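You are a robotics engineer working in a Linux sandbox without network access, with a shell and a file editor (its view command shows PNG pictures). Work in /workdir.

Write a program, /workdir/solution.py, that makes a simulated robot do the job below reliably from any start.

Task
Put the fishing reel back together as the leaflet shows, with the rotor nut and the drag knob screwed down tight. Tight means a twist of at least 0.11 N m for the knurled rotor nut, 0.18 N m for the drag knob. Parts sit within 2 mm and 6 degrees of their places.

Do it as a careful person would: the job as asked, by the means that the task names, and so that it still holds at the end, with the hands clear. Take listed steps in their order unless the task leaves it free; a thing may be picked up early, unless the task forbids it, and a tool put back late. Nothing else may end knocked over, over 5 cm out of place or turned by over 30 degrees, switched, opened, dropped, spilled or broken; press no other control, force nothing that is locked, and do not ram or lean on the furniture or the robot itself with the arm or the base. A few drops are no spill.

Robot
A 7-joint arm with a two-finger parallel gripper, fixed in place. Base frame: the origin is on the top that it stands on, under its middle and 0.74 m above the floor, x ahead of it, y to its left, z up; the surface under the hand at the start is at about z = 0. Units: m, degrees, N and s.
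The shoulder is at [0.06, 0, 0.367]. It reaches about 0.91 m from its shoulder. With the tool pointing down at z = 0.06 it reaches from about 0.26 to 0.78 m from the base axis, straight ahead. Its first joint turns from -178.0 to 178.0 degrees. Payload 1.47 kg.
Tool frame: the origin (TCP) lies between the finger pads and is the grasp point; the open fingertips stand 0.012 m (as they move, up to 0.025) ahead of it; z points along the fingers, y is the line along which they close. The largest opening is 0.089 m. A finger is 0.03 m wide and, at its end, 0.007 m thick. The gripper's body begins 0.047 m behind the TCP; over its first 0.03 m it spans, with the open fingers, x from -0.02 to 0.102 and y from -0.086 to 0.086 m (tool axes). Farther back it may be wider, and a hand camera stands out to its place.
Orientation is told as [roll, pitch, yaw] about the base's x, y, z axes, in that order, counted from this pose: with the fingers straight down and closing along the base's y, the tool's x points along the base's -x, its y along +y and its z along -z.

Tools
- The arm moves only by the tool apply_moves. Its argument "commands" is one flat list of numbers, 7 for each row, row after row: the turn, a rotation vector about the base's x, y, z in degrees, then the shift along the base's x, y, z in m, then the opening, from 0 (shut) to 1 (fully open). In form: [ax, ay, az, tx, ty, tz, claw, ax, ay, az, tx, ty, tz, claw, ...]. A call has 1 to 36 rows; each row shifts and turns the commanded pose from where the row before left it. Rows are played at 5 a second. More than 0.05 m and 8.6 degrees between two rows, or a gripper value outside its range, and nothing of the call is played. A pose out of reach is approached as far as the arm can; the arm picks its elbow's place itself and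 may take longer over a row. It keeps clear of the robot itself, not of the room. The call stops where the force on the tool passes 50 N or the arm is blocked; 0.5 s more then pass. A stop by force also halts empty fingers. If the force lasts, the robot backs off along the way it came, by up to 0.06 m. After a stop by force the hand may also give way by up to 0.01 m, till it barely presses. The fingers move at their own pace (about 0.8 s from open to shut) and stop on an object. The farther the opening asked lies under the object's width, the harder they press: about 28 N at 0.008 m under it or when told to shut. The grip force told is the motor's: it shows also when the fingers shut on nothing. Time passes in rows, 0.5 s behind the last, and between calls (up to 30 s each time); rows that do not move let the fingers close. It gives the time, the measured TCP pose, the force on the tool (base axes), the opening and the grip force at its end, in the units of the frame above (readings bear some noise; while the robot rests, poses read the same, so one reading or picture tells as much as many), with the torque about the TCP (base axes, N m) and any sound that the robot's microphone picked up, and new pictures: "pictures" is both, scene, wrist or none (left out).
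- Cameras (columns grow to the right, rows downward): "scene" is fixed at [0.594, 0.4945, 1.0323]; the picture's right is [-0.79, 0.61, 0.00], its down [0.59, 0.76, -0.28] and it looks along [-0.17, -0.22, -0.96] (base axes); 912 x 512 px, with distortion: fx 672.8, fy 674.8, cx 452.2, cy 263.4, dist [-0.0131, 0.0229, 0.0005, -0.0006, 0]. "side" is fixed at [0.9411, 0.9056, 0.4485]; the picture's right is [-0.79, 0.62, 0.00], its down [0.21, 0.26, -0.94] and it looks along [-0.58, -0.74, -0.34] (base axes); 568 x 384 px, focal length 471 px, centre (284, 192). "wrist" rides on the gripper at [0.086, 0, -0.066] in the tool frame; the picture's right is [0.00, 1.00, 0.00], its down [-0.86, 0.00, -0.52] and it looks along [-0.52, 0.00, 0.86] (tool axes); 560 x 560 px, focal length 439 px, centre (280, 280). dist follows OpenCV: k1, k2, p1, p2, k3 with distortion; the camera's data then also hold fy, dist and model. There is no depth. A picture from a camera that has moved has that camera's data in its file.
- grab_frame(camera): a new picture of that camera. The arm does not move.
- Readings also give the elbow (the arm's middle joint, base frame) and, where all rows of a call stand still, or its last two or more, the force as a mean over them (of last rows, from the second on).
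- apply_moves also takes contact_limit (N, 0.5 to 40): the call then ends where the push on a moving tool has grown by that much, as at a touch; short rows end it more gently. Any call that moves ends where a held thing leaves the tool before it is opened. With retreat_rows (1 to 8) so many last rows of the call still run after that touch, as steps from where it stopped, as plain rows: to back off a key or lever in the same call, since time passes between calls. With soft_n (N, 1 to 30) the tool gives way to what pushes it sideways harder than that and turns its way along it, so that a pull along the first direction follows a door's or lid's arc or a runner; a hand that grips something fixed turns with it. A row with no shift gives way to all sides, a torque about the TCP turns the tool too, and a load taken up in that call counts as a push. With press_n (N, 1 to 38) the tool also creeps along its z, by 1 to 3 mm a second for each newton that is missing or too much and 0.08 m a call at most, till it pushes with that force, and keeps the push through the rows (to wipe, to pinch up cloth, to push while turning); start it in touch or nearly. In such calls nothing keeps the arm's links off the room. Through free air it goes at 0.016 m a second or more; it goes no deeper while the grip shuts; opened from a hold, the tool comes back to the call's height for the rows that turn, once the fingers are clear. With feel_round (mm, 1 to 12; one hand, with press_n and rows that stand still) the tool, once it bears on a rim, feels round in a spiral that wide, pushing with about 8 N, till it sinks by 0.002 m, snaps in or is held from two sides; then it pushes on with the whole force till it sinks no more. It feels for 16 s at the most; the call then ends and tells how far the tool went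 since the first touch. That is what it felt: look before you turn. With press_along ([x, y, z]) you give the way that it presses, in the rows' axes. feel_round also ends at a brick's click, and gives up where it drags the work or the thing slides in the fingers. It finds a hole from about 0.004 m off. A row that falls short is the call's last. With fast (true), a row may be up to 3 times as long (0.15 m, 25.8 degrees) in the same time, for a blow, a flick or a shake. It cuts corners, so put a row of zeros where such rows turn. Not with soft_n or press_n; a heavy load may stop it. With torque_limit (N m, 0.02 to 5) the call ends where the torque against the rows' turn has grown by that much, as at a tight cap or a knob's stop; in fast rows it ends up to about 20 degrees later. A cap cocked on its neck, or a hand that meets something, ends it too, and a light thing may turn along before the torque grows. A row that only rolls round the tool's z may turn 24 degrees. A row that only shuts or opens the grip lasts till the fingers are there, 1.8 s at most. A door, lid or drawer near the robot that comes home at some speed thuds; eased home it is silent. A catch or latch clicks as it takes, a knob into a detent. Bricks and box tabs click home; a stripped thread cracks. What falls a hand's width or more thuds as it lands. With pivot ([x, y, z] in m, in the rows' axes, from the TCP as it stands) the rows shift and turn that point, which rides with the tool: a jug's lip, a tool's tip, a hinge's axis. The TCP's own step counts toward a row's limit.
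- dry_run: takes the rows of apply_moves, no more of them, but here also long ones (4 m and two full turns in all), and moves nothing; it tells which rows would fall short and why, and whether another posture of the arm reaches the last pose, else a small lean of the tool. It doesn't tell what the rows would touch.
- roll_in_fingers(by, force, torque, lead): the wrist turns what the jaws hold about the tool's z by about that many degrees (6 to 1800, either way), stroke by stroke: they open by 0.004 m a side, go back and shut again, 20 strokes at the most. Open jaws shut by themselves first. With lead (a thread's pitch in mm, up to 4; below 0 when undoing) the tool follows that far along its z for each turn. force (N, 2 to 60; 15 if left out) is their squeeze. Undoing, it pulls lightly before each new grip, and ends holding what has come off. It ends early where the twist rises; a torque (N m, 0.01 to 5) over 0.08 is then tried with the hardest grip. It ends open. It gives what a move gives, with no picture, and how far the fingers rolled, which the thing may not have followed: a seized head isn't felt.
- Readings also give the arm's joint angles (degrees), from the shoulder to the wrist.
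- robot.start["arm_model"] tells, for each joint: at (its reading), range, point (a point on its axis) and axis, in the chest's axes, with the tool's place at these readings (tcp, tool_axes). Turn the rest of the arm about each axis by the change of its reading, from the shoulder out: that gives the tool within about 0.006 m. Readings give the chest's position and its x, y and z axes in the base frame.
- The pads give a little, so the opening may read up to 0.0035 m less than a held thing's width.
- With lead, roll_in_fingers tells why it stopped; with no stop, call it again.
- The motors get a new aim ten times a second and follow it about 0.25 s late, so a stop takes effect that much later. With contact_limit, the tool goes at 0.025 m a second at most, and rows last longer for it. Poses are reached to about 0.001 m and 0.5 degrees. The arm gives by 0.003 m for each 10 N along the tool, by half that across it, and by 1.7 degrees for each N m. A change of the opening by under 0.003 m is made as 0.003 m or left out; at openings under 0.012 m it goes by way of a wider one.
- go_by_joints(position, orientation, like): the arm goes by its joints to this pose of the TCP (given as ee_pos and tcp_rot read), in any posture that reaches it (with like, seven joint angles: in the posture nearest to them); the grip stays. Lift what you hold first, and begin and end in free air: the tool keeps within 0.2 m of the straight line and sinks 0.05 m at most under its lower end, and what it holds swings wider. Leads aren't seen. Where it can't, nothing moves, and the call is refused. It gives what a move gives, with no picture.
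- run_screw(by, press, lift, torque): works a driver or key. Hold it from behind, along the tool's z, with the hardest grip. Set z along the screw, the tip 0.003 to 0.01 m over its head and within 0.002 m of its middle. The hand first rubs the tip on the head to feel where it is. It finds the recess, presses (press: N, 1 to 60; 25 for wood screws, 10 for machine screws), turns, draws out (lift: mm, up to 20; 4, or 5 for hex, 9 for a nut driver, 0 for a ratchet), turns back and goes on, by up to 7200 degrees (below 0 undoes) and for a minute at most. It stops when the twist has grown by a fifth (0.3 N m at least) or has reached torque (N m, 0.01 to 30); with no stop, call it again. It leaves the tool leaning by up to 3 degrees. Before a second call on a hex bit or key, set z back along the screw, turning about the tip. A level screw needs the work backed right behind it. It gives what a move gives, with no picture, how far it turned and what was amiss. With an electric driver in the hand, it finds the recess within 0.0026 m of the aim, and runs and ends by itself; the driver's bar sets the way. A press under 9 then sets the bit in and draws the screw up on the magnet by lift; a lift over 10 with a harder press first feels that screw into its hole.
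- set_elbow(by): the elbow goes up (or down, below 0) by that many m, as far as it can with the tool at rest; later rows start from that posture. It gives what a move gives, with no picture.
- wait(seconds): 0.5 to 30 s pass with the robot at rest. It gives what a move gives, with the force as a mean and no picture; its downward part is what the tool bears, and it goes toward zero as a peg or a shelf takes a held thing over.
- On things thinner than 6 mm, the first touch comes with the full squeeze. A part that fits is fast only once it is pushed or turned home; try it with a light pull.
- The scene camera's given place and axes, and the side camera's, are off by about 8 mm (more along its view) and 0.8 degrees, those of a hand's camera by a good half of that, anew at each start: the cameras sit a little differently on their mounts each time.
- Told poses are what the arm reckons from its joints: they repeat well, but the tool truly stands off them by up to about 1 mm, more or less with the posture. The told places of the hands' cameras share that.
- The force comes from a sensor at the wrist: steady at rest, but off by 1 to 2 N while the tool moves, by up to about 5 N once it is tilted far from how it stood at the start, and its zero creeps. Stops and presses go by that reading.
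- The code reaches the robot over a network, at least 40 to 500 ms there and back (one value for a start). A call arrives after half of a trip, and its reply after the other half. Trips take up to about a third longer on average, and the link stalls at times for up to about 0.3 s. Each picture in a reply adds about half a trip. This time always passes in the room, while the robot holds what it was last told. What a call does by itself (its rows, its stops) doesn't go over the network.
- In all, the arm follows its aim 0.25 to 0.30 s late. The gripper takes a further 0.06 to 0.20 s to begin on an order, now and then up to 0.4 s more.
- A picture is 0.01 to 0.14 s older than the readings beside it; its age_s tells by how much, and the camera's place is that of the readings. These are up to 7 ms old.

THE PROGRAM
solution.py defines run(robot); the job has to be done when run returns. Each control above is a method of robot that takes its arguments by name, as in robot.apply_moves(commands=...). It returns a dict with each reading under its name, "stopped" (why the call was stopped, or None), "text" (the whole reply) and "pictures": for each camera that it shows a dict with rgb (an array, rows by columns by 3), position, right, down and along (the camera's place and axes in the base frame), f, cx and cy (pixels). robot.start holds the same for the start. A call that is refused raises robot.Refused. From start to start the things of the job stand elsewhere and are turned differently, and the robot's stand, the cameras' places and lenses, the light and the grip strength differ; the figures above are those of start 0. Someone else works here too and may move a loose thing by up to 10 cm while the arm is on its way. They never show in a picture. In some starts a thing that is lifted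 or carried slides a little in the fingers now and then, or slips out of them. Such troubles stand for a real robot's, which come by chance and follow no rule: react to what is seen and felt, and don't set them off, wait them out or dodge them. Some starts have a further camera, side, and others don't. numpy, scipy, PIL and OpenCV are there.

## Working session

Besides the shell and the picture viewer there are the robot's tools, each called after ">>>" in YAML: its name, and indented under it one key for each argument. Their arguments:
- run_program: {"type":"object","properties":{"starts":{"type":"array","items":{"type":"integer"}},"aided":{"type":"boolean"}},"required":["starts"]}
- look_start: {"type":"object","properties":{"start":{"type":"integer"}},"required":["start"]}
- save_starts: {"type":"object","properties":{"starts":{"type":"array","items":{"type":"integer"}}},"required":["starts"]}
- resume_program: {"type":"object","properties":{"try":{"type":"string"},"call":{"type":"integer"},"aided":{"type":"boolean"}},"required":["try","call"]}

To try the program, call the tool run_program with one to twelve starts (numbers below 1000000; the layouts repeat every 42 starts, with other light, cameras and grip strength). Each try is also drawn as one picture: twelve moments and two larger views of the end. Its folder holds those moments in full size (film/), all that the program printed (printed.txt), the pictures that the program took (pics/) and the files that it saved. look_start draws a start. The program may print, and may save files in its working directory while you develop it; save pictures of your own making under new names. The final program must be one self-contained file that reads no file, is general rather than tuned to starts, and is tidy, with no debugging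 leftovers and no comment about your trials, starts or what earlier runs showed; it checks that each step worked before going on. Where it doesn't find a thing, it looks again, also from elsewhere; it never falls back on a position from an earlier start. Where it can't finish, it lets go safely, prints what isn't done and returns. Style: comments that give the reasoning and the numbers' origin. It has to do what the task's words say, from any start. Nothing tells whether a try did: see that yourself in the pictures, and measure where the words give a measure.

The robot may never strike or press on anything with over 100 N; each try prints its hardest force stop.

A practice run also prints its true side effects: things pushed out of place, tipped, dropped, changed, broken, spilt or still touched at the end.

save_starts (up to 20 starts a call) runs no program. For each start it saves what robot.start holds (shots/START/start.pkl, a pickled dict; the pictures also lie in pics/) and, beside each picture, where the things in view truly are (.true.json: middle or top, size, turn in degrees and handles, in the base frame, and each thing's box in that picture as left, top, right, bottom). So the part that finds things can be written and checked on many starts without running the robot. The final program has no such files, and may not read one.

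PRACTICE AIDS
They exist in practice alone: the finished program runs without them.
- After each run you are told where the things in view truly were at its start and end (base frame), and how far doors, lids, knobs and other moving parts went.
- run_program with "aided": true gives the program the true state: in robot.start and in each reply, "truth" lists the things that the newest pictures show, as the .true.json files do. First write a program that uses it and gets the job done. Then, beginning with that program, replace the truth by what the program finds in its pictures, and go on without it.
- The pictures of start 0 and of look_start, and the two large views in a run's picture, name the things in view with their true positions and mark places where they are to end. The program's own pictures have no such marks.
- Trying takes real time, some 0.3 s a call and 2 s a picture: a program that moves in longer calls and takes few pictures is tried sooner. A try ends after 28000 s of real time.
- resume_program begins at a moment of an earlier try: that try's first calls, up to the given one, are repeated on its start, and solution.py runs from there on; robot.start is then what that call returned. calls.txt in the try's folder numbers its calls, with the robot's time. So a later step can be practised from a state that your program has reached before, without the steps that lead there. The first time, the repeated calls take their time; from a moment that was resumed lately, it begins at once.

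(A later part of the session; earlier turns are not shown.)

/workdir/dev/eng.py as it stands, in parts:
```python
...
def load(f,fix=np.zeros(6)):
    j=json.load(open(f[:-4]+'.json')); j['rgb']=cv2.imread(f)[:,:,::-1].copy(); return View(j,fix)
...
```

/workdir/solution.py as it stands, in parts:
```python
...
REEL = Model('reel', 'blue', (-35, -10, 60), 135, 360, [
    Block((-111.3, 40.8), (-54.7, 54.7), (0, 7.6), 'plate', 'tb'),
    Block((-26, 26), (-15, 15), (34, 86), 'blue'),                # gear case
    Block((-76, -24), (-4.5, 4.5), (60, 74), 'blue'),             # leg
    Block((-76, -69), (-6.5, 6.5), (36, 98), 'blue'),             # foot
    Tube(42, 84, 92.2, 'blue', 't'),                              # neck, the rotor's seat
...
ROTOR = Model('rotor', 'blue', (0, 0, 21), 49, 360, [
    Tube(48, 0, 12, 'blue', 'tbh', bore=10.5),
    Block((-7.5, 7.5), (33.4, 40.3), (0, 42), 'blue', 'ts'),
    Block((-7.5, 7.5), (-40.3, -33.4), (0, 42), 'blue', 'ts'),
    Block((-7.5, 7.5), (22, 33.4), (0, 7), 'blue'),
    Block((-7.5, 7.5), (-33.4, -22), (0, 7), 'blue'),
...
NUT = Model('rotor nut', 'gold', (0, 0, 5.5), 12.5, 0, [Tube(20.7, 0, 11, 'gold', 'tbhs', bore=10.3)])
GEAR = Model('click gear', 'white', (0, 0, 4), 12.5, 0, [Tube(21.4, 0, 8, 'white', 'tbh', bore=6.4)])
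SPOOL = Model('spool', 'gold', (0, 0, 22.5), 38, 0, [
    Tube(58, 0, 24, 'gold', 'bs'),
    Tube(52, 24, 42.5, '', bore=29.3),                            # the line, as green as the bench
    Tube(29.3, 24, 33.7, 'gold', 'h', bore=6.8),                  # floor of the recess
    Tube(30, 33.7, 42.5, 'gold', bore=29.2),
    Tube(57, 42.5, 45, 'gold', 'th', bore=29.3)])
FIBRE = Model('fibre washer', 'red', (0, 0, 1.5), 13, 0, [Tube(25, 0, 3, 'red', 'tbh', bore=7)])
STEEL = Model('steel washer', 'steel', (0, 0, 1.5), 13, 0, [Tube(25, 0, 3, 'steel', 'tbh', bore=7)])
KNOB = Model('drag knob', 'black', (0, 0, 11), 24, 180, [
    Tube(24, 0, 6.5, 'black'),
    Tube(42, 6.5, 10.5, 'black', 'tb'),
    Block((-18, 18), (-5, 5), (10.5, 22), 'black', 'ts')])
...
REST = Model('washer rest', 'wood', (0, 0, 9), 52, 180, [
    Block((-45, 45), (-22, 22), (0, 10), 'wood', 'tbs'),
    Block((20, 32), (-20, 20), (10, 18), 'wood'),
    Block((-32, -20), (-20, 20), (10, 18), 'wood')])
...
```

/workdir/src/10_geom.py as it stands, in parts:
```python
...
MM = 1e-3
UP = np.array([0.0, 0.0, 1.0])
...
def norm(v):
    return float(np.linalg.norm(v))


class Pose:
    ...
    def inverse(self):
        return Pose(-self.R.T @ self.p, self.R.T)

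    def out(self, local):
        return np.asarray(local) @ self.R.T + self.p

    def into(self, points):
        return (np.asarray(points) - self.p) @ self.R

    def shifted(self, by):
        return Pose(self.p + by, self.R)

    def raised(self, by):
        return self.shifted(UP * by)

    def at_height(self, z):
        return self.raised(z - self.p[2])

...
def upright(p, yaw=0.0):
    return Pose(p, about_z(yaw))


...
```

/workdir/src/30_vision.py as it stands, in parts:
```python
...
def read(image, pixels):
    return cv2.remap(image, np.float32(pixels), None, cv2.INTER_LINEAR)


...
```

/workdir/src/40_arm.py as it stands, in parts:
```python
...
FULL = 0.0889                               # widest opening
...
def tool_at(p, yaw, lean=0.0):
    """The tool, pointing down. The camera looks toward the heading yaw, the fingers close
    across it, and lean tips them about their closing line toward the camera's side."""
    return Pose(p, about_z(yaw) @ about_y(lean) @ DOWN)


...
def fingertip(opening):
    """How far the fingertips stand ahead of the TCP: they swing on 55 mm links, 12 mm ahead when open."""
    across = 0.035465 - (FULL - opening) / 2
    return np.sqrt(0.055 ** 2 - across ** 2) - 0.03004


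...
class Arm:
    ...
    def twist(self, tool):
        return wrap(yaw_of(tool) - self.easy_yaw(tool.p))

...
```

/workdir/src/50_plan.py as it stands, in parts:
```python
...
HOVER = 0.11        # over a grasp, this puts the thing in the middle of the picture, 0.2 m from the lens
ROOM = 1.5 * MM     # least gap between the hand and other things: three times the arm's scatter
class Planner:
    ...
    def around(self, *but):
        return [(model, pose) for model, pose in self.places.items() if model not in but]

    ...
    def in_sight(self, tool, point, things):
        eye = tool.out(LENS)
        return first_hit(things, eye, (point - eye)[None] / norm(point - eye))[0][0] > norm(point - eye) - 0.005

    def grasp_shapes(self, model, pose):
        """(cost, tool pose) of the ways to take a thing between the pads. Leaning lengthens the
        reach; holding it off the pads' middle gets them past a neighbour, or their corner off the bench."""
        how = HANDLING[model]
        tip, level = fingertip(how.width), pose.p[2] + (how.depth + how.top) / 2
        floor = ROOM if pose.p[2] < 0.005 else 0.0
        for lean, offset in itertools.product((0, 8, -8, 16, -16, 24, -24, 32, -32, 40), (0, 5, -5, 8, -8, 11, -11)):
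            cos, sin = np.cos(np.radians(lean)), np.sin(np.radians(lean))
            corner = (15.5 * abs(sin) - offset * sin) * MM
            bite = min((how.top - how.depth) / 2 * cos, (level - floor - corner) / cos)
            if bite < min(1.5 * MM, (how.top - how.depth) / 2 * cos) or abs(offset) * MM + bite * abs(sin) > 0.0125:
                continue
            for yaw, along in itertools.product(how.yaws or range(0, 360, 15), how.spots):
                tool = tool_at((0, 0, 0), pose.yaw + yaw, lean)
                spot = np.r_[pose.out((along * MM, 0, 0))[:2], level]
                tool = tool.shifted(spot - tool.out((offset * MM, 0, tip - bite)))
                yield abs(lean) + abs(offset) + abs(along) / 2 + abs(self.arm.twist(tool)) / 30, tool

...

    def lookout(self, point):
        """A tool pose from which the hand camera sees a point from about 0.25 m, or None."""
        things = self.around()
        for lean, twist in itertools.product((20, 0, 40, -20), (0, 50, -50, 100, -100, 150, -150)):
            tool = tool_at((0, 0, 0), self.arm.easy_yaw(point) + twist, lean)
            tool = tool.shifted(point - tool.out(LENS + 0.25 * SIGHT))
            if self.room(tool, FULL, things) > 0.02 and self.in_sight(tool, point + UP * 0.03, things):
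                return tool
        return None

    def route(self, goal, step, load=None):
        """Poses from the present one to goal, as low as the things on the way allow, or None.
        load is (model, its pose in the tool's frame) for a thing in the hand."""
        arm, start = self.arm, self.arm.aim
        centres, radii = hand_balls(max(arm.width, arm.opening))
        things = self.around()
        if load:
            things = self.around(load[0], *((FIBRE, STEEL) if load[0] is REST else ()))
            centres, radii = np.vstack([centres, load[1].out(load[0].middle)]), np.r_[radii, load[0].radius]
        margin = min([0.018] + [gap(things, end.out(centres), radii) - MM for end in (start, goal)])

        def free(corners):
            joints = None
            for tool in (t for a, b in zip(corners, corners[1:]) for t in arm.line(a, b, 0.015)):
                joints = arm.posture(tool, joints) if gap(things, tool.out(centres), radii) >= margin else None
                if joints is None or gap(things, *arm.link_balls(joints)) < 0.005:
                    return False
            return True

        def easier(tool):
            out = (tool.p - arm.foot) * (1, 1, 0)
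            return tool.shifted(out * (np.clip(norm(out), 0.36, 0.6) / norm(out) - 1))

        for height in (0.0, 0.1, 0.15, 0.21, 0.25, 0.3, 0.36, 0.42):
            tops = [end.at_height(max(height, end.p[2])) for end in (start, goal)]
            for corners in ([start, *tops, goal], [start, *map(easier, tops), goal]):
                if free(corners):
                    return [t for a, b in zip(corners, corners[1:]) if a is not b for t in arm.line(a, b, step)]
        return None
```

View /workdir/start0/pics/000_scene.png

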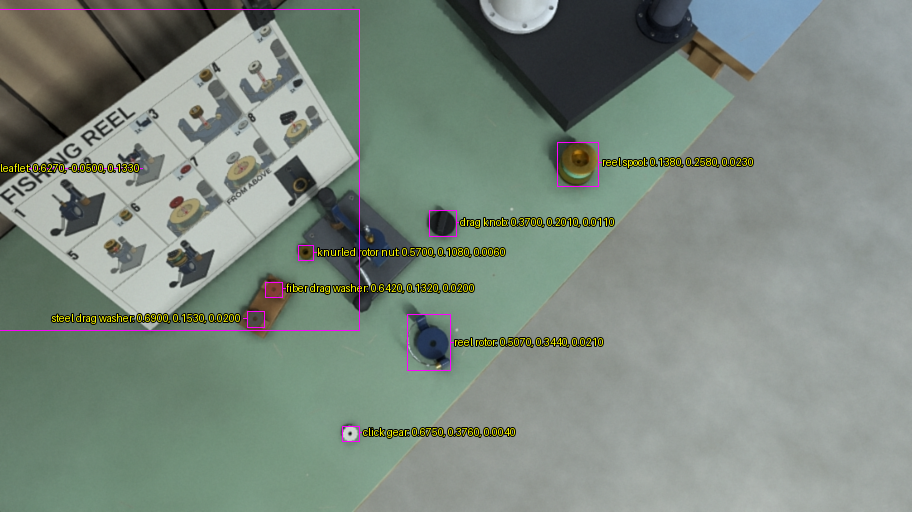

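```bash
cd /workdir && for r in 009 010 011 013; do echo "=== $r"; sed -n '/^def run/,$p' runs/${r}_start0/solution.py | cut -c1-220; cat runs/${r}_start0/printed.txt | cut -c1-200 | head -34; done
```

```text
=== 009
def run(robot):
    a = Arm(robot); k = Kin(robot.start); a.g=1.0
    a.go(S+[0,0,0.2],hold=2)
    base=np.array(a.last['ee_pos']); c=np.zeros(3)
    def st(d,hold=1,n=1,**kw):
        nonlocal c
        c=c+d
        r=robot.apply_moves(commands=[0,0,0]+[x/1000/n for x in d]+[1.0] if n==1 and not hold else ([0,0,0]+[x/1000/n for x in d]+[1.0])*n+[0,0,0,0,0,0,1.0]*hold,**kw)
        print(c.round(1),((np.array(r['ee_pos'])-base)*1000-c).round(1),r['tcp_rot'],r['joint angles'],r['force'])
    for i in range(3): st([0,0,0])
    for d in ([0.3,0,0],[-0.3,0,0],[0,0.3,0],[0,-0.3,0]):
        for i in range(5): st(d)
    for i in range(6): st([0,0,-2])
    for i in range(3): st([0,0,4])
    for i in range(3): st([0,0,-5],n=3,contact_limit=3)
    st([0,0,15],hold=10); st([0,0,0],hold=10)
    print(robot.wait(seconds=3)['ee_pos']-base)
[0. 0. 0.] [ 0.2 -0.1  0. ] [0.2, -0.2, 179.9] [21.3, 9.7, 2.0, 127.8, -0.6, 42.8, 23.8] [-0.2, 0.2, -0.1]
[0. 0. 0.] [ 0.2 -0.1  0. ] [0.2, -0.2, 179.9] [21.3, 9.7, 2.0, 127.8, -0.6, 42.8, 23.8] [-0.1, 0.2, 0.1]
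[0. 0. 0.] [ 0.2 -0.1  0. ] [0.2, -0.2, 179.9] [21.3, 9.7, 2.0, 127.8, -0.6, 42.8, 23.8] [-0.1, -0.1, 0.0]
[0.3 0.  0. ] [-0.1 -0.1  0. ] [0.2, -0.2, 179.9] [21.3, 9.7, 2.0, 127.8, -0.6, 42.8, 23.8] [0.0, 0.0, -0.1]
[0.6 0.  0. ] [ 0.2 -0.7 -0.2] [0.2, -0.2, 179.9] [21.2, 9.8, 1.9, 127.7, -0.6, 42.8, 23.7] [-0.1, 0.0, -0.1]
[0.9 0.  0. ] [-0.1 -0.6 -0.2] [0.2, -0.2, 179.9] [21.2, 9.8, 2.0, 127.7, -0.6, 42.8, 23.7] [0.0, -0.1, 0.0]
[1.2 0.  0. ] [-0.4 -0.6 -0.2] [0.2, -0.2, 179.9] [21.2, 9.8, 2.0, 127.7, -0.6, 42.8, 23.7] [0.0, -0.1, -0.2]
[1.5 0.  0. ] [-0.2  0.2 -0.2] [0.2, -0.2, 179.9] [21.3, 9.9, 2.0, 127.5, -0.6, 42.9, 23.8] [0.2, -0.2, -0.2]
[1.2 0.  0. ] [ 0.1  0.1 -0.1] [0.2, -0.2, 179.9] [21.2, 9.9, 2.0, 127.5, -0.6, 42.9, 23.8] [0.1, -0.2, -0.2]
[0.9 0.  0. ] [-0.1 -0.8 -0.2] [0.2, -0.2, 179.9] [21.2, 9.8, 2.0, 127.7, -0.6, 42.8, 23.7] [0.0, -0.1, -0.1]
[0.6 0.  0. ] [ 0.2 -0.7 -0.2] [0.2, -0.2, 179.9] [21.2, 9.8, 2.0, 127.7, -0.6, 42.8, 23.7] [-0.1, 0.1, -0.1]
[0.3 0.  0. ] [ 0.5 -0.7 -0.3] [0.2, -0.2, 179.9] [21.2, 9.8, 2.0, 127.7, -0.6, 42.8, 23.7] [-0.1, 0.0, -0.1]
[-0.  0.  0.] [-0.2 -0.1 -0.1] [0.2, -0.2, 179.9] [21.3, 9.7, 2.0, 127.8, -0.6, 42.8, 23.8] [0.0, 0.1, 0.3]
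[-0.   0.3  0. ] [-0.1 -0.4 -0.2] [0.2, -0.2, 179.9] [21.3, 9.7, 2.0, 127.8, -0.6, 42.8, 23.8] [-0.1, 0.2, 0.2]
[-0.   0.6  0. ] [-0.1 -0.8 -0.2] [0.2, -0.2, 179.9] [21.3, 9.7, 2.0, 127.8, -0.6, 42.8, 23.8] [0.0, 0.3, 0.2]
[-0.   0.9  0. ] [-0.1 -1.  -0.2] [0.2, -0.2, 179.9] [21.3, 9.7, 2.0, 127.8, -0.6, 42.8, 23.8] [0.1, 0.3, 0.1]
[-0.   1.2  0. ] [ 0.   0.  -0.2] [0.2, -0.2, 179.9] [21.4, 9.8, 2.1, 127.7, -0.7, 42.8, 24.0] [0.1, 0.1, 0.2]
[-0.   1.5  0. ] [ 0.  -0.3 -0.2] [0.2, -0.2, 179.9] [21.4, 9.8, 2.1, 127.7, -0.7, 42.8, 24.0] [-0.1, -0.1, 0.1]
[-0.   1.2  0. ] [ 0.  -0.1 -0.2] [0.2, -0.2, 179.9] [21.4, 9.8, 2.1, 127.7, -0.7, 42.8, 24.0] [-0.1, 0.0, 0.3]
[-0.   0.9  0. ] [ 0.   0.3 -0.2] [0.2, -0.2, 179.9] [21.4, 9.8, 2.1, 127.7, -0.7, 42.8, 24.0] [0.0, 0.1, 0.2]
[-0.   0.6  0. ] [ 0.  -0.7 -0.2] [0.2, -0.2, 179.9] [21.3, 9.7, 2.0, 127.8, -0.6, 42.8, 23.8] [-0.2, 0.0, -0.1]
[-0.   0.3  0. ] [ 0.  -0.3 -0.2] [0.2, -0.2, 179.9] [21.3, 9.7, 2.0, 127.8, -0.6, 42.8, 23.8] [-0.2, 0.1, 0.0]
[-0. -0.  0.] [ 0.   0.  -0.2] [0.2, -0.2, 179.9] [21.3, 9.7, 2.0, 127.8, -0.6, 42.8, 23.8] [0.0, -0.1, -0.2]
[-0. -0. -2.] [-0.1  0.1 -0.3] [0.2, -0.2, 179.9] [21.3, 9.9, 2.0, 127.9, -0.7, 42.4, 23.8] [-0.5, 0.2, -0.1]
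[-0. -0. -4.] [-0.3 -0.3 -0.5] [0.2, -0.2, 179.9] [21.3, 10.2, 2.0, 128.0, -0.7, 42.1, 23.8] [-0.1, 0.0, -0.2]
[-0. -0. -6.] [ 0.1 -0.3 -0.7] [0.2, -0.2, 179.9] [21.3, 10.5, 2.0, 128.0, -0.7, 41.8, 23.9] [0.0, -0.2, 0.0]
[-0. -0. -8.] [ 0.1  0.1 -0.6] [0.2, -0.2, 179.9] [21.3, 10.7, 2.0, 128.1, -0.7, 41.5, 23.9] [-0.3, 0.0, -0.2]
[ -0.  -0. -10.] [ 0.3 -0.1  0.4] [0.2, -0.2, 179.9] [21.3, 10.8, 2.0, 128.1, -0.7, 41.3, 23.9] [-0.2, 0.0, 0.2]
[ -0.  -0. -12.] [-0.1 -0.7  0.3] [0.2, -0.2, 179.9] [21.2, 11.0, 2.0, 128.3, -0.7, 40.9, 23.8] [-0.1, 0.1, -0.2]
[-0. -0. -8.] [ 0.2 -0.1  0.1] [0.2, -0.2, 179.9] [21.2, 10.6, 2.0, 128.1, -0.7, 41.6, 23.9] [-0.2, 0.1, 0.0]
[-0. -0. -4.] [0.  0.  0.2] [0.2, -0.2, 179.9] [21.2, 10.1, 2.0, 128.0, -0.7, 42.2, 23.8] [-0.1, 0.0, 0.0]
[-0. -0.  0.] [-0.4 -0.3  0.3] [0.2, -0.2, 179.9] [21.2, 9.5, 2.1, 127.9, -0.6, 42.8, 23.8] [0.0, 0.3, -0.2]
[-0. -0. -5.] [-0.4 -0.2 -0.7] [0.2, -0.2, 179.9] [21.2, 10.3, 2.1, 128.1, -0.7, 42.0, 23.9] [-0.1, 0.3, 0.0]
[ -0.  -0. -10.] [-0.1 -0.1 -0.1] [0.2, -0.2, 179.9] [21.2, 10.8, 2.1, 128.2, -0.7, 41.2, 23.9] [-0.1, 0.1, -0.2]
=== 010
def run(robot):
    a = Arm(robot); k = Kin(robot.start); a.g=0.031/0.0889
    R=rot_of([0,0,189]); off=R@np.array([0.005,0,0]); N=np.array([0.56996,0.1074,0])+off
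    jgo(a,k,N+[0,0,0.2],R)
    a.go(N+[0,0,0.045],hold=2,pics='wrist')
    rel(a,[0,0,-0.025],n=12,contact_limit=3); rel(a,[0,0,0.002]); 
    grip(a,0.012,pics='wrist')
    a.go(N+[0,0,0.22],hold=3)
    R=rot_of([0,0,-80.95]); off=R@np.array([0.005,0,0])
    a.go(S+off+[0,0,0.19],R,hold=2,pics='wrist'); show('over',a.last)
    rel(a,[0,0,-0.07],n=25,contact_limit=3,pictures='wrist'); tr(a.last,'nut')
    grip(a,0.029,pics='wrist'); tr(a.last,'nut')
    a.go(S+[0,0,a.p[2]],hold=1); grip(a,0.012,pics='wrist'); tr(a.last,'nut')
    for i in range(3):
        r=robot.roll_in_fingers(by=720,force=15,torque=0.16,lead=1.0); show('roll',r); print(r['text'][-500:]); tr(robot.grab_frame(camera='wrist'),'nut')
jgo [ 12.  20.   0. 114.  -0.  47.   3.] 0.0 [12.8, 19.7, -0.9, 113.6, 0.1, 46.7, 3.1] 34.9 [ 0.0003  0.0002 -0.0003] None
rel 40.0 [0.5749, 0.1082, 0.025] [0.2, 0.0, -171.2] F [-0.1, 0.2, 0.5] T [-0.04, -0.01, 0.01] w 0.03 0.1 stopped in row 11: the force on the tool changed by as much as was ask []
rel 40.9 [0.5748, 0.1081, 0.0269] [0.2, -0.1, -171.2] F [0.1, 0.0, -0.1] T [0.0, 0.01, 0.01] w 0.03 0.0  []
grip 42.9 [0.5748, 0.108, 0.0269] [0.2, 0.0, -171.2] F [0.1, -0.1, -0.1] T [0.01, 0.02, 0.01] w 0.0207 27.9  ['mean force: [-0.04, -0.08, -0.1]']
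over 48.8 [0.4865, 0.1882, 0.1899] [0.0, -0.1, -81.0] F [-0.3, 0.4, -0.4] T [-0.05, -0.05, 0.0] w 0.0207 27.5  ['mean force: [-0.3, 0.35, -0.29]']
rel 53.8 [0.4865, 0.1888, 0.1373] [0.0, -0.1, -81.0] F [0.1, 0.7, 0.3] T [-0.04, -0.04, 0.01] w 0.0207 27.3 stopped in row 21: the force on the tool changed by as much as was ask []
[([0.487, 0.184, 0.116], -33.0, 0, [0.11, 0.121])]
grip 55.6 [0.4865, 0.1888, 0.1373] [0.0, -0.1, -81.0] F [-0.2, 0.3, 0.2] T [-0.05, -0.03, 0.0] w 0.0289 0.1  ['mean force: [-0.06, 0.37, 0.15]']
[([0.487, 0.184, 0.116], -33.0, 0, [0.11, 0.121])]
grip 58.8 [0.4873, 0.1837, 0.1369] [0.0, -0.1, -81.0] F [0.3, 0.4, 0.1] T [-0.04, -0.05, 0.0] w 0.0207 22.2  ['mean force: [0.06, 0.43, 0.01]']
[([0.487, 0.184, 0.116], -33.0, 0, [0.11, 0.121])]
roll 99.8 [0.4874, 0.1837, 0.1345] [0.6, 0.0, 98.6] F [-0.1, 0.3, 0.1] T [-0.05, -0.01, 0.01] w 0.032 0.1  ['mean force: [-0.22, 0.36, 0.06]', 'fingers rolled: 720.0', 'strokes: 5']
time_s: 99.8
ee_pos: [0.4874, 0.1837, 0.1345]
tcp_rot: [0.6, 0.0, 98.6]
force: [-0.1, 0.3, 0.1]
mean force: [-0.22, 0.36, 0.06]
torque: [-0.05, -0.01, 0.01]
gripper_width: 0.032
gripper_force: 0.1
joint angles: [42.9, 19.4, -19.3, 128.9, 11.8, 33.8, 96.1]
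elbow: [0.178, 0.085, 0.627]
chest position: [0.0, 0.0, 0.367]
chest axes: [[1.0, 0.0, 0.0], [0.0, 1.0, 0.0], [0.0, 0.0, 1.0]]
fingers rolled: 720.0
strokes: 5
[([0.487, 0.184, 0.114], -33.0, 0, [0.108, 0.119])]
roll 149.3 [0.4878, 0.1836, 0.1331] [1.1, -0.2, 98.3] F [-0.1, 0.2, 0.1] T [-0.02, -0.02, 0.01] w 0.032 0.0  ['mean force: [-0.19, 0.37, 0.11]', 'fingers rolled: 720.0', 'strokes: 6']
time_s: 149.3
ee_pos: [0.4878, 0.1836, 0.1331]
tcp_rot: [1.1, -0.2, 98.3]
force: [-0.1, 0.2, 0.1]
mean force: [-0.19, 0.37, 0.11]
torque: [-0.02, -0.02, 0.01]
=== 011
def run(robot):
    a = Arm(robot); k = Kin(robot.start); a.g=0.030/0.0889
    a.go(S+[0,0,0.1315],rot_of([0,0,a.last['tcp_rot'][2]]),hold=1)
    rel(a,[0,0,0],n=10,rot=[0,0,200])
    grip(a,0.012)
    for i in range(3): rel(a,[0,0,0],n=5)
    for i in range(20):
        r=robot.apply_moves(commands=[0,0,-8,0,0,0,a.g]+[0,0,0,0,0,0,a.g]*2,pictures='wrist' if i%5==4 else 'none'); print(r['tcp_rot'],r['force'],r['torque'],r['gripper_width'],r['gripper_force'],r['stopped'],[l for l i
        if i%5==4: tr(r,'nut'); tr(r,'rotor')
    print(r['text'])
rel 211.3 [0.4874, 0.183, 0.1316] [-0.2, 0.0, -18.4] F [0.0, 0.6, 0.2] T [-0.09, -0.01, 0.01] w 0.0296 0.1  []
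grip 213.2 [0.4875, 0.1837, 0.1317] [-0.2, 0.0, -18.6] F [0.8, 2.5, 0.1] T [-0.04, -0.02, 0.02] w 0.0207 23.0  ['mean force: [0.51, 1.76, 0.15]']
rel 215.0 [0.4875, 0.1837, 0.1317] [-0.2, 0.0, -18.6] F [1.0, 2.9, 0.2] T [-0.04, -0.02, 0.02] w 0.0207 23.2  ['mean force: [0.91, 2.85, 0.23]']
rel 216.7 [0.4875, 0.1837, 0.1317] [-0.2, 0.0, -18.6] F [0.8, 3.0, 0.2] T [-0.07, -0.04, 0.03] w 0.0207 23.4  ['mean force: [0.9, 2.88, 0.23]']
rel 218.5 [0.4875, 0.1837, 0.1317] [-0.2, 0.0, -18.6] F [1.0, 3.0, 0.2] T [-0.05, -0.01, 0.02] w 0.0207 23.0  ['mean force: [0.92, 2.89, 0.23]']
[-0.2, 0.1, -26.4] [-0.3, 1.5, 0.2] [-0.09, -0.06, 0.05] 0.0207 22.7 None []
[-0.1, 0.1, -34.6] [-0.2, 0.6, -0.2] [-0.06, -0.05, -0.05] 0.0199 27.6 None []
[-0.1, 0.2, -42.2] [0.0, 0.5, 0.3] [-0.06, 0.0, 0.15] 0.0191 27.9 None []
[-0.2, 0.2, -50.1] [-0.6, 0.7, 0.5] [-0.07, 0.02, 0.34] 0.0199 28.5 None []
[-0.2, 0.0, -58.2] [-0.6, 0.0, 0.4] [-0.09, -0.04, 0.19] 0.0207 27.9 None []
[([0.487, 0.184, 0.11], -23.0, 0, [0.104, 0.115])]
[([0.486, 0.192, 0.113], -171.0, 0, [0.092, 0.135]), ([0.487, 0.184, 0.11], -23.0, 0, [0.104, 0.115])]
[-0.2, 0.1, -66.3] [-0.1, -0.2, -0.3] [-0.07, -0.03, 0.16] 0.0207 28.0 None []
[-0.3, 0.0, -74.4] [0.0, -0.3, 0.2] [-0.09, -0.03, 0.09] 0.0207 28.0 None []
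[-0.3, 0.0, -82.6] [0.4, 0.7, 0.3] [-0.05, 0.01, 0.01] 0.0203 27.8 None []
[-0.2, 0.1, -90.2] [0.0, -0.2, 0.0] [-0.01, -0.03, 0.14] 0.0195 28.1 None []
[-0.1, 0.1, -98.2] [-0.3, -0.1, 0.0] [-0.04, -0.04, 0.27] 0.0203 28.7 None []
[([0.487, 0.184, 0.11], -23.0, 0, [0.104, 0.115])]
[([0.486, 0.192, 0.113], -171.0, 0, [0.092, 0.135]), ([0.487, 0.184, 0.11], -23.0, 0, [0.104, 0.115])]
[-0.1, 0.1, -106.0] [0.2, 0.2, -0.2] [0.02, -0.03, 0.24] 0.0207 28.1 None []
[-0.1, 0.1, -114.2] [0.3, 0.9, 0.0] [-0.04, -0.05, 0.13] 0.0207 28.2 None []
[-0.1, 0.2, -122.4] [-1.6, -0.7, 0.7] [-0.08, -0.01, 0.06] 0.0207 28.1 None []
[-0.2, 0.1, -130.5] [0.7, 2.2, 0.0] [-0.03, -0.06, -0.03] 0.0199 27.7 None []
[-0.2, 0.1, -138.1] [-0.1, 0.6, 0.1] [-0.11, -0.05, 0.31] 0.0195 27.9 None []
[([0.487, 0.184, 0.11], -23.0, 0, [0.104, 0.115])]
[([0.486, 0.192, 0.113], -171.0, 0, [0.092, 0.135]), ([0.487, 0.184, 0.11], -23.0, 0, [0.104, 0.115])]
[-0.2, 0.1, -146.1] [0.1, 0.3, -0.2] [-0.05, -0.01, 0.28] 0.0203 27.8 None []
[-0.2, 0.1, -154.4] [-0.7, 0.4, 0.1] [-0.04, -0.05, 0.18] 0.0207 27.7 None []
[-0.2, 0.0, -162.3] [-2.3, 1.6, 0.3] [-0.02, -0.01, 0.15] 0.0207 27.7 None []
[-0.3, 0.0, -170.6] [0.4, 0.8, -0.1] [-0.02, -0.09, 0.0] 0.0203 27.7 None []
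[-0.3, 0.0, -178.8] [0.0, 0.6, 0.0] [-0.07, 0.02, 0.01] 0.0195 28.0 None []
[([0.487, 0.184, 0.11], -23.0, 0, [0.104, 0.115])]
[([0.486, 0.192, 0.113], -171.0, 0, [0.092, 0.135]), ([0.487, 0.184, 0.11], -23.0, 0, [0.104, 0.115])]
time_s: 246.2
=== 013
def run(robot):
    a = Arm(robot); k = Kin(robot.start); 
    def pick(P,yaw,z,w0,w1):
        R=rot_of([0,0,yaw]); P=np.array([P[0],P[1],0]); grip(a,w0)
        jgo(a,k,P+[0,0,0.14],R)
        a.go(P+[0,0,z],hold=2); show('down',a.last)
        grip(a,w1,pics='wrist')
        a.go(P+[0,0,0.14],hold=1)
    def put(z0,dz,w,name,yaw=-80.95):
        a.go([a.p[0],a.p[1],z0+0.02]); a.go(S+[0,0,z0+0.02],rot_of([0,0,yaw]))
        a.go(S+[0,0,z0],hold=2,pics='wrist'); show('over',a.last)
        rel(a,[0,0,-dz],n=int(dz/0.002),contact_limit=4,pictures='wrist'); tr(a.last,name)
        if w: grip(a,w); a.go(S+[0,0,0.21],hold=2,pics='wrist'); tr(a.last,name)
    C=np.array([0.66601,0.14186]); u=np.array([np.cos(np.radians(-155.95)),np.sin(np.radians(-155.95))])
    pick(C+0.026*u,-65.95,0.0425,0.035,0.015); put(0.187,0.02,0.034,'fiber')
    pick(C-0.026*u,-65.95,0.0425,0.035,0.015); put(0.187,0.02,0.034,'steel')
    pick([0.37033,0.20107],220.2,0.037,0.025,0.0); put(0.2,0.04,0,'knob',yaw=200)
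    for s in range(2):
        rel(a,[0,0,0],n=36,rot=[0,0,-180],torque_limit=0.1,pictures='wrist'); tr(a.last,'knob')
        grip(a,0.05); rel(a,[0,0,0],n=8,rot=[0,0,180]); grip(a,0.0)
    grip(a,0.06); a.go(S+[0,0,0.21],hold=2,pics='wrist'); tr(a.last,'knob')
    R=rot_of([0,0,-155.95]); P=np.r_[C,0]
    jgo(a,k,P+[0,0,0.14],R); a.go(P+[0,0,0.026],hold=2); grip(a,0.03,pics='wrist')
    rel(a,[0,0,0.01],n=10,hold=3,contact_limit=10,pictures='wrist'); tr(a.last,'rest')
    rel(a,[0,0,-0.01],n=10,hold=3,contact_limit=5); grip(a,0.06); a.go(P+[0,0,0.14])
grip 295.7 [0.4872, 0.1837, 0.1712] [0.1, 0.0, -170.8] F [0.0, 0.2, 0.0] T [-0.03, -0.01, 0.0] w 0.0347 0.1  ['mean force: [-0.08, 0.22, -0.1]']
jgo [  13.   37.    0.   96.   -0.   46. -101.] 0.0 [11.1, 37.6, 1.8, 96.1, -1.4, 46.6, -100.4] 298.9 [0. 0. 0.] None
down 300.6 [0.642, 0.131, 0.0425] [-0.2, 0.1, -66.1] F [-0.3, 0.2, -0.2] T [-0.03, -0.04, 0.01] w 0.0347 0.1  ['mean force: [0.01, 0.2, -0.59]']
grip 302.3 [0.642, 0.131, 0.0426] [-0.2, 0.1, -66.1] F [-0.2, 0.3, 0.1] T [-0.04, -0.04, 0.01] w 0.025 24.9  ['mean force: [-0.3, 0.27, 0.06]']
over 308.5 [0.4867, 0.1837, 0.1869] [0.0, -0.2, -81.0] F [-0.5, 0.6, -0.1] T [-0.09, -0.08, 0.01] w 0.0246 23.4  ['mean force: [-0.19, 0.57, -0.22]']
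rel 311.4 [0.4872, 0.1838, 0.1674] [0.0, -0.2, -81.0] F [-0.1, 0.4, 0.0] T [-0.06, -0.03, 0.01] w 0.0246 23.4  []
[([0.487, 0.184, 0.144], -158.0, 0, [0.143, 0.146])]
grip 313.4 [0.4871, 0.1837, 0.1673] [0.0, -0.2, -81.0] F [-0.1, 0.4, 0.0] T [-0.06, -0.01, 0.0] w 0.0343 0.0  ['mean force: [-0.08, 0.43, 0.05]']
[([0.487, 0.184, 0.118], -152.0, 0, [0.117, 0.12])]
grip 316.7 [0.487, 0.1836, 0.2099] [0.0, -0.2, -81.0] F [0.1, 0.5, -0.4] T [-0.08, 0.01, 0.01] w 0.0343 0.1  ['mean force: [0.0, 0.42, -0.39]']
jgo [  14.   47.   -0.   79.   -0.   54. -100.] 0.0 [11.9, 47.3, 2.4, 79.2, -2.2, 53.6, -99.5] 318.6 [ 0.0002 -0.0001 -0.0007] None
down 320.3 [0.6897, 0.1524, 0.0424] [0.1, -0.1, -65.7] F [-0.3, 0.2, 0.1] T [-0.03, -0.05, 0.0] w 0.0343 0.1  ['mean force: [-0.09, 0.27, -0.31]']
grip 322.3 [0.6896, 0.1523, 0.0426] [0.1, -0.1, -65.7] F [-0.6, 0.3, 0.3] T [-0.05, -0.1, 0.01] w 0.025 24.5  ['mean force: [-0.47, 0.23, 0.26]']
over 328.5 [0.4868, 0.1834, 0.1865] [0.0, 0.0, -80.8] F [0.1, 0.2, 0.1] T [-0.04, 0.0, 0.01] w 0.0246 23.0  ['mean force: [0.15, 0.29, -0.31]']
rel 331.4 [0.4873, 0.1835, 0.167] [0.0, 0.0, -80.8] F [0.1, 0.0, 0.2] T [-0.01, 0.01, 0.01] w 0.0246 22.9  []
[([0.487, 0.184, 0.144], 178.0, 0, [0.142, 0.145])]
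grip 333.2 [0.4873, 0.1835, 0.1671] [0.0, 0.0, -80.8] F [0.1, 0.0, 0.1] T [0.0, 0.01, 0.01] w 0.0343 0.2  ['mean force: [0.15, 0.01, 0.16]']
[([0.488, 0.184, 0.121], 170.0, 0, [0.12, 0.123])]
grip 336.6 [0.4875, 0.1833, 0.2102] [0.0, 0.0, -80.8] F [-0.1, 0.4, 0.1] T [-0.05, -0.01, 0.0] w 0.0257 0.0  ['mean force: [-0.12, 0.56, 0.2]']
jgo [ 33.   3.   0. 150.  -0.  27.  -7.] 0.0 [27.4, 3.1, 5.5, 149.8, -1.0, 27.0, -6.2] 338.9 [-0.0005 -0.0002  0.0003] None
down 340.6 [0.3706, 0.2011, 0.0371] [0.1, 0.0, -139.9] F [-0.2, 0.2, 0.0] T [-0.04, -0.03, 0.01] w 0.0257 0.0  ['mean force: [0.07, 0.4, -0.32]']
grip 342.6 [0.3705, 0.2011, 0.0372] [0.1, 0.0, -139.9] F [-0.1, 0.2, 0.1] T [-0.04, -0.02, 0.01] w 0.0101 28.2  ['mean force: [-0.06, 0.21, -0.01]']
over 348.1 [0.4868, 0.1836, 0.2002] [0.1, 0.0, -160.0] F [-0.5, 0.2, -0.2] T [-0.03, -0.07, 0.01] w 0.0101 28.0  ['mean force: [-0.2, 0.26, -0.59]']
rel 351.1 [0.4876, 0.1839, 0.1826] [0.1, 0.0, -160.0] F [0.1, 0.4, 0.5] T [-0.05, -0.01, 0.02] w 0.0101 27.9 stopped in row 11: the force on the tool changed by as much as was ask []
[([0.487, 0.184, 0.156], 20.0, 0, [0.145, 0.167])]
rel 359.1 [0.4871, 0.1837, 0.1822] [0.1, 0.0, 19.9] F [0.3, 0.2, -2.8] T [0.01, -0.03, 0.01] w 0.0101 28.4  []
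[([0.487, 0.184, 0.156], -160.0, 0, [0.145, 0.167])]
grip 361.4 [0.4877, 0.1839, 0.1829] [0.1, 0.1, 20.0] F [-0.2, 0.0, -0.3] T [-0.01, -0.03, 0.01] w 0.0491 0.1  ['mean force: [-0.06, 0.17, -0.61]']
rel 363.7 [0.4874, 0.184, 0.1829] [0.0, -0.1, -159.7] F [0.0, 0.1, -0.2] T [-0.03, 0.0, -0.01] w 0.0495 0.1  []
grip 365.8 [0.4875, 0.1839, 0.1826] [0.0, -0.1, -159.9] F [0.2, -1.1, 0.0] T [0.01, -0.04, 0.01] w 0.0101 27.7  ['mean force: [0.07, -0.47, 0.01]']
rel 375.0 [0.4872, 0.1837, 0.1822] [0.0, -0.1, 20.2] F [0.2, 0.5, -0.1] T [-0.03, -0.06, -0.01] w 0.0101 27.7  []
[([0.487, 0.184, 0.156], 20.0, 0, [0.145, 0.167])]
grip 378.0 [0.4871, 0.1838, 0.1831] [0.0, -0.1, 20.2] F [-0.3, -0.1, -0.2] T [-0.01, -0.04, 0.01] w 0.0491 0.1  ['mean force: [-0.31, 0.2, -0.36]']
rel 380.3 [0.4876, 0.1834, 0.1829] [0.1, 0.1, -159.9] F [-0.2, 0.4, 0.0] T [-0.07, -0.03, 0.01] w 0.0495 0.1  []
```

```bash
cd /workdir && python3 - <<'EOF'
import re
s=open('src/20_things.py').read()
i=s.index('class Handling:')
s=s[:i]+'''class Grip:
    """A way to hold a thing (mm). It is width across there, and that face ends at the height top;
    the fingertips go down to depth over its underside, from slack farther apart a side.
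    yaws are the tool's against the thing (None: any)."""

    def __init__(self, width, top, depth, slack=5, yaws=None):
        self.width, self.top, self.depth, self.slack = width * MM, top * MM, depth * MM, slack * MM
        self.yaws = yaws


# The best grip comes first.
GRIPS = {
    ROTOR: [Grip(81.5, 42, 22, 3.7, (0, 180))],             # over both arms
    NUT: [Grip(20.5, 11, 2)],
    GEAR: [Grip(20.6, 8, 1.5)],
    SPOOL: [Grip(58, 45, 19)],
    FIBRE: [Grip(25, 3, -0.5)],
    STEEL: [Grip(25, 3, -0.5)],
    KNOB: [Grip(10, 22, 12.5, 8, (0, 180)), Grip(42, 10.5, 5)]}     # by the bar, or by the rim


class Seat:
    """Heights of a part's underside on the shaft (mm): where it ends, where it comes to lie
    when it is put on, and under which it slides down there by itself."""

    def __init__(self, home, landing, engaged):
        self.home, self.landing, self.engaged = home * MM, landing * MM, engaged * MM


# In the order of the leaflet's steps 2 to 8.
SEATS = {ROTOR: Seat(92, 92, 100), NUT: Seat(104, 110, 114.5), GEAR: Seat(117, 117, 140), SPOOL: Seat(102, 102, 122),
         FIBRE: Seat(136, 136, 151.5), STEEL: Seat(139, 139, 151.5), KNOB: Seat(142, 145, 150.5)}
TIGHT = {NUT: 0.11, KNOB: 0.18}     # N m, as the task asks
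TIP = 0.1545                        # height of the shaft's end
PITCH = 1 * MM                      # of both threads
LET_GO = 3.5 * MM                   # how far each finger goes back to let go
'''
open('src/20_things.py','w').write(s)

s=open('src/50_plan.py').read()
a=s.index('    def grasp_shapes'); b=s.index('    def lookout')
s=s[:a]+'''    def grasp_shapes(self, grip, pose):
        """(cost, tool pose) of the ways to take a thing between the pads. Leaning lengthens the
        reach; holding it off the pads' middle gets them past a neighbour, or their corner off the bench."""
        tip, level = fingertip(grip.width), pose.p[2] + (grip.depth + grip.top) / 2
        floor = ROOM if pose.p[2] < 0.005 else 0.0
        for lean, offset in itertools.product((0, 8, -8, 16, -16, 24, -24, 32, -32, 40), (0, 5, -5, 8, -8, 11, -11)):
            cos, sin = np.cos(np.radians(lean)), np.sin(np.radians(lean))
            corner, full = (15.5 * abs(sin) - offset * sin) * MM, (grip.top - grip.depth) / 2 * cos
            bite = min(full, (level - floor - corner) / cos)
            if bite < min(1.5 * MM, full) or abs(offset) * MM + bite * abs(sin) > 0.0125:
                continue
            for yaw in grip.yaws or range(0, 360, 15):
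                tool = tool_at((0, 0, 0), pose.yaw + yaw, lean)
                tool = tool.shifted(pose.at_height(level).p - tool.out((offset * MM, 0, tip - bite)))
                yield abs(lean) + abs(offset) + abs(self.arm.twist(tool)) / 30, tool

    def grasp(self, model):
        """The best grasp after which a part can go on the shaft: (grip, tool pose, opening
        on the way there), or None."""
        pose, things = self.places[model], self.around(model)
        shapes = [(cost + 25 * rank, grip, tool) for rank, grip in enumerate(GRIPS[model])
                  for cost, tool in self.grasp_shapes(grip, pose)]
        best = (np.inf, None)
        for cost, grip, tool in sorted(shapes, key=lambda shape: shape[0]):
            if cost >= best[0]:
                break
            for slack, extra in ((grip.slack, 0), (2.5 * MM, 6)):
                opening = min(FULL, grip.width + 2 * slack)
                room = self.room(tool, opening, things, HOVER)
                total = cost + extra + 4 * max(0.0, 5 - room / MM)
                if room >= ROOM and total < best[0]:
                    total += 0 if self.in_sight(tool.raised(HOVER), pose.out(model.middle), things) else 15
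                    if total < best[0] and self.release(model, grip, tool.inverse() @ pose):
                        best = (total, (grip, tool, opening))
        return best[1]

    def release(self, model, grip, held):
        """The pose, on the shaft, at which to let go of a part that lies in the hand as held: on its
        landing, or as near to it as the fingers can follow. None if they can't get it on the shaft."""
        seat, reel, things = SEATS[model], self.places[REEL], self.around(model)
        opening, best = min(FULL, grip.width + 2 * LET_GO), (np.inf, None)
        for yaw in (0,) if model is ROTOR else range(0, 360, 15):
            for z in np.arange(seat.landing, seat.engaged + 1e-6, 0.5 * MM):
                goal = upright(reel.p + UP * z, reel.yaw + yaw)
                tool = goal @ held.inverse()
                cost = (z - seat.landing) / MM + abs(self.arm.twist(tool)) / 40
                if cost >= best[0]:
                    break
                if self.room(tool, opening, things) >= ROOM and self.room(tool, opening, things, TIP + 0.035 - z) >= ROOM:
                    best = (cost, goal)
        return best[1]

'''+s[b:]
s=s.replace("self.around(load[0], *((FIBRE, STEEL) if load[0] is REST else ()))","self.around(load[0])")
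open('src/50_plan.py','w').write(s)
s=open('dev/t6.py').read()
s=s[:s.index('    for m in ORDER:')]+'''    for m in SEATS:
        g=pl.grasp(m); r=norm((P[m].p-a.foot)[:2])
        if g is None:
            o+=f' {m.name[:5]}!!(r={r:.2f})'
        else:
            gr,t,op=g; h=t.inverse()@P[m]; rel=pl.release(m,gr,h); room=pl.room(t,op,pl.around(m),HOVER); off=t.into(P[m].p+UP*(gr.top+gr.depth)/2)[0]
            if lean_of(t) or abs(off)>.001 or room<0.004 or gr is not GRIPS[m][0]: o+=f' {m.name[:5]}(r={r:.2f} G{GRIPS[m].index(gr)} l{lean_of(t)} o{off*1000:.0f} g{room*1000:.1f} z+{(rel.p[2]-SEATS[m].landing)*1000:.0f})'
        P[m]=reel.raised(SEATS[m].home)
    print(o,f'{time.time()-t0:.1f}s',flush=True)
'''
open('dev/t6.py','w').write(s)
EOF
(python3 dev/t6.py $(seq 0 20) > /tmp/a.txt &  python3 dev/t6.py $(seq 21 41) > /tmp/b.txt; wait); cat /tmp/a.txt /tmp/b.txt
```

```text
0: rotor(r=0.52 G0 l0 o-8 g6.4 z+0) click(r=0.72 G0 l0 o8 g238.7 z+0) 7.2s
1: click(r=0.78 G0 l16 o11 g265.4 z+0) drag (r=0.21 G0 l-16 o-0 g54.2 z+0) 10.0s
2: rotor(r=0.58 G0 l0 o-11 g7.2 z+0) fibre(r=0.76 G0 l16 o-5 g4.3 z+16) steel(r=0.81 G0 l32 o-11 g4.0 z+12) drag (r=0.19 G0 l-24 o-0 g39.7 z+0) 22.7s
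3: rotor(r=0.18 G0 l-16 o-5 g64.5 z+0) steel(r=0.72 G0 l8 o0 g5.9 z+12) 7.9s
4: rotor(r=0.51 G0 l0 o-5 g8.0 z+0) steel(r=0.75 G0 l24 o-8 g5.2 z+13) 17.6s
5: 6.9s
6: fibre(r=0.74 G0 l8 o0 g2.7 z+15) steel(r=0.79 G0 l32 o-11 g4.0 z+12) 16.6s
7: 7.1s
8: spool(r=0.20 G0 l-8 o0 g63.6 z+11) fibre(r=0.74 G0 l8 o-0 g5.9 z+15) steel(r=0.78 G0 l24 o-8 g5.2 z+13) 24.6s
9: steel(r=0.72 G0 l8 o-0 g5.9 z+12) 5.1s
10: 5.5s
11: fibre(r=0.21 G0 l-8 o-0 g5.9 z+15) steel(r=0.16 G0 l-24 o8 g5.2 z+13) 17.9s
12: drag (r=0.22 G0 l-8 o0 g87.4 z+-0) 5.9s
13: spool(r=0.78 G0 l16 o5 g58.3 z+14) 11.7s
14: spool(r=0.75 G0 l8 o5 g267.2 z+12) 8.3s
15: steel(r=0.76 G0 l24 o-8 g5.2 z+13) 17.5s
16: spool(r=0.20 G0 l-8 o-0 g57.6 z+11) fibre(r=0.75 G0 l16 o-5 g4.0 z+16) steel(r=0.81 G0 l40 o-11 g4.2 z+12) 20.8s
17: steel(r=0.75 G0 l16 o-5 g5.3 z+13) drag (r=0.22 G0 l0 o-8 g56.4 z+0) 12.1s
18: steel(r=0.75 G0 l16 o-8 g5.2 z+12) 11.9s
19: drag (r=0.75 G1 l8 o0 g117.9 z+-0) 9.0s
20: drag (r=0.75 G1 l16 o-0 g71.5 z+2) 10.6s
21: spool(r=0.77 G0 l16 o-0 g56.0 z+12) 9.1s
22: rotor(r=0.18 G0 l-8 o-11 g25.2 z+-0) steel(r=0.75 G0 l16 o-5 g5.3 z+12) 9.9s
23: drag (r=0.74 G0 l8 o0 g267.4 z+0) 5.9s
24: rotor(r=0.75 G0 l16 o-0 g262.6 z+0) spool(r=0.21 G0 l-8 o-0 g95.0 z+11) drag (r=0.19 G0 l-8 o0 g54.6 z+0) 6.9s
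25: 4.1s
26: rotor(r=0.24 G0 l-8 o-5 g8.0 z+0) fibre(r=0.74 G0 l8 o5 g5.5 z+16) steel(r=0.79 G0 l24 o-11 g4.0 z+12) 19.6s
27: 5.1s
28: fibre(r=0.74 G0 l8 o-0 g5.9 z+15) steel(r=0.78 G0 l24 o-8 g5.2 z+13) 16.3s
29: spool(r=0.22 G0 l0 o-8 g5.8 z+9) steel(r=0.73 G0 l8 o-0 g5.9 z+12) 7.6s
30: drag (r=0.75 G0 l8 o5 g151.7 z+0) 5.3s
31: spool(r=0.72 G0 l8 o-0 g279.1 z+11) 5.9s
32: 5.0s
33: drag (r=0.77 G1 l16 o0 g76.8 z+2) 10.2s
34: rotor(r=0.23 G0 l-8 o0 g7.1 z+0) steel(r=0.72 G0 l8 o-0 g5.9 z+12) 5.8s
35: click(r=0.19 G0 l-8 o-5 g16.7 z+0) 6.2s
36: rotor(r=0.72 G0 l8 o-0 g297.2 z+0) steel(r=0.76 G0 l16 o-8 g5.3 z+12) 11.6s
37: drag (r=0.80 G1 l24 o5 g50.2 z+3) 15.4s
38: spool(r=0.21 G0 l-8 o-0 g24.5 z+11) fibre(r=0.77 G0 l24 o-8 g5.2 z+16) steel(r=0.82 G0 l40 o-11 g3.9 z+12) 30.9s
39: 5.5s
40: rotor(r=0.22 G0 l-8 o0 g66.8 z+0) fibre(r=0.72 G0 l0 o5 g7.1 z+13) steel(r=0.77 G0 l24 o-8 g5.2 z+13) drag (r=0.28 G1 l0 o0 g16.8 z+0) 16.7s
41: spool(r=0.80 G0 l24 o0 g267.7 z+12) steel(r=0.22 G0 l0 o-8 g6.7 z+10) 11.1s
```

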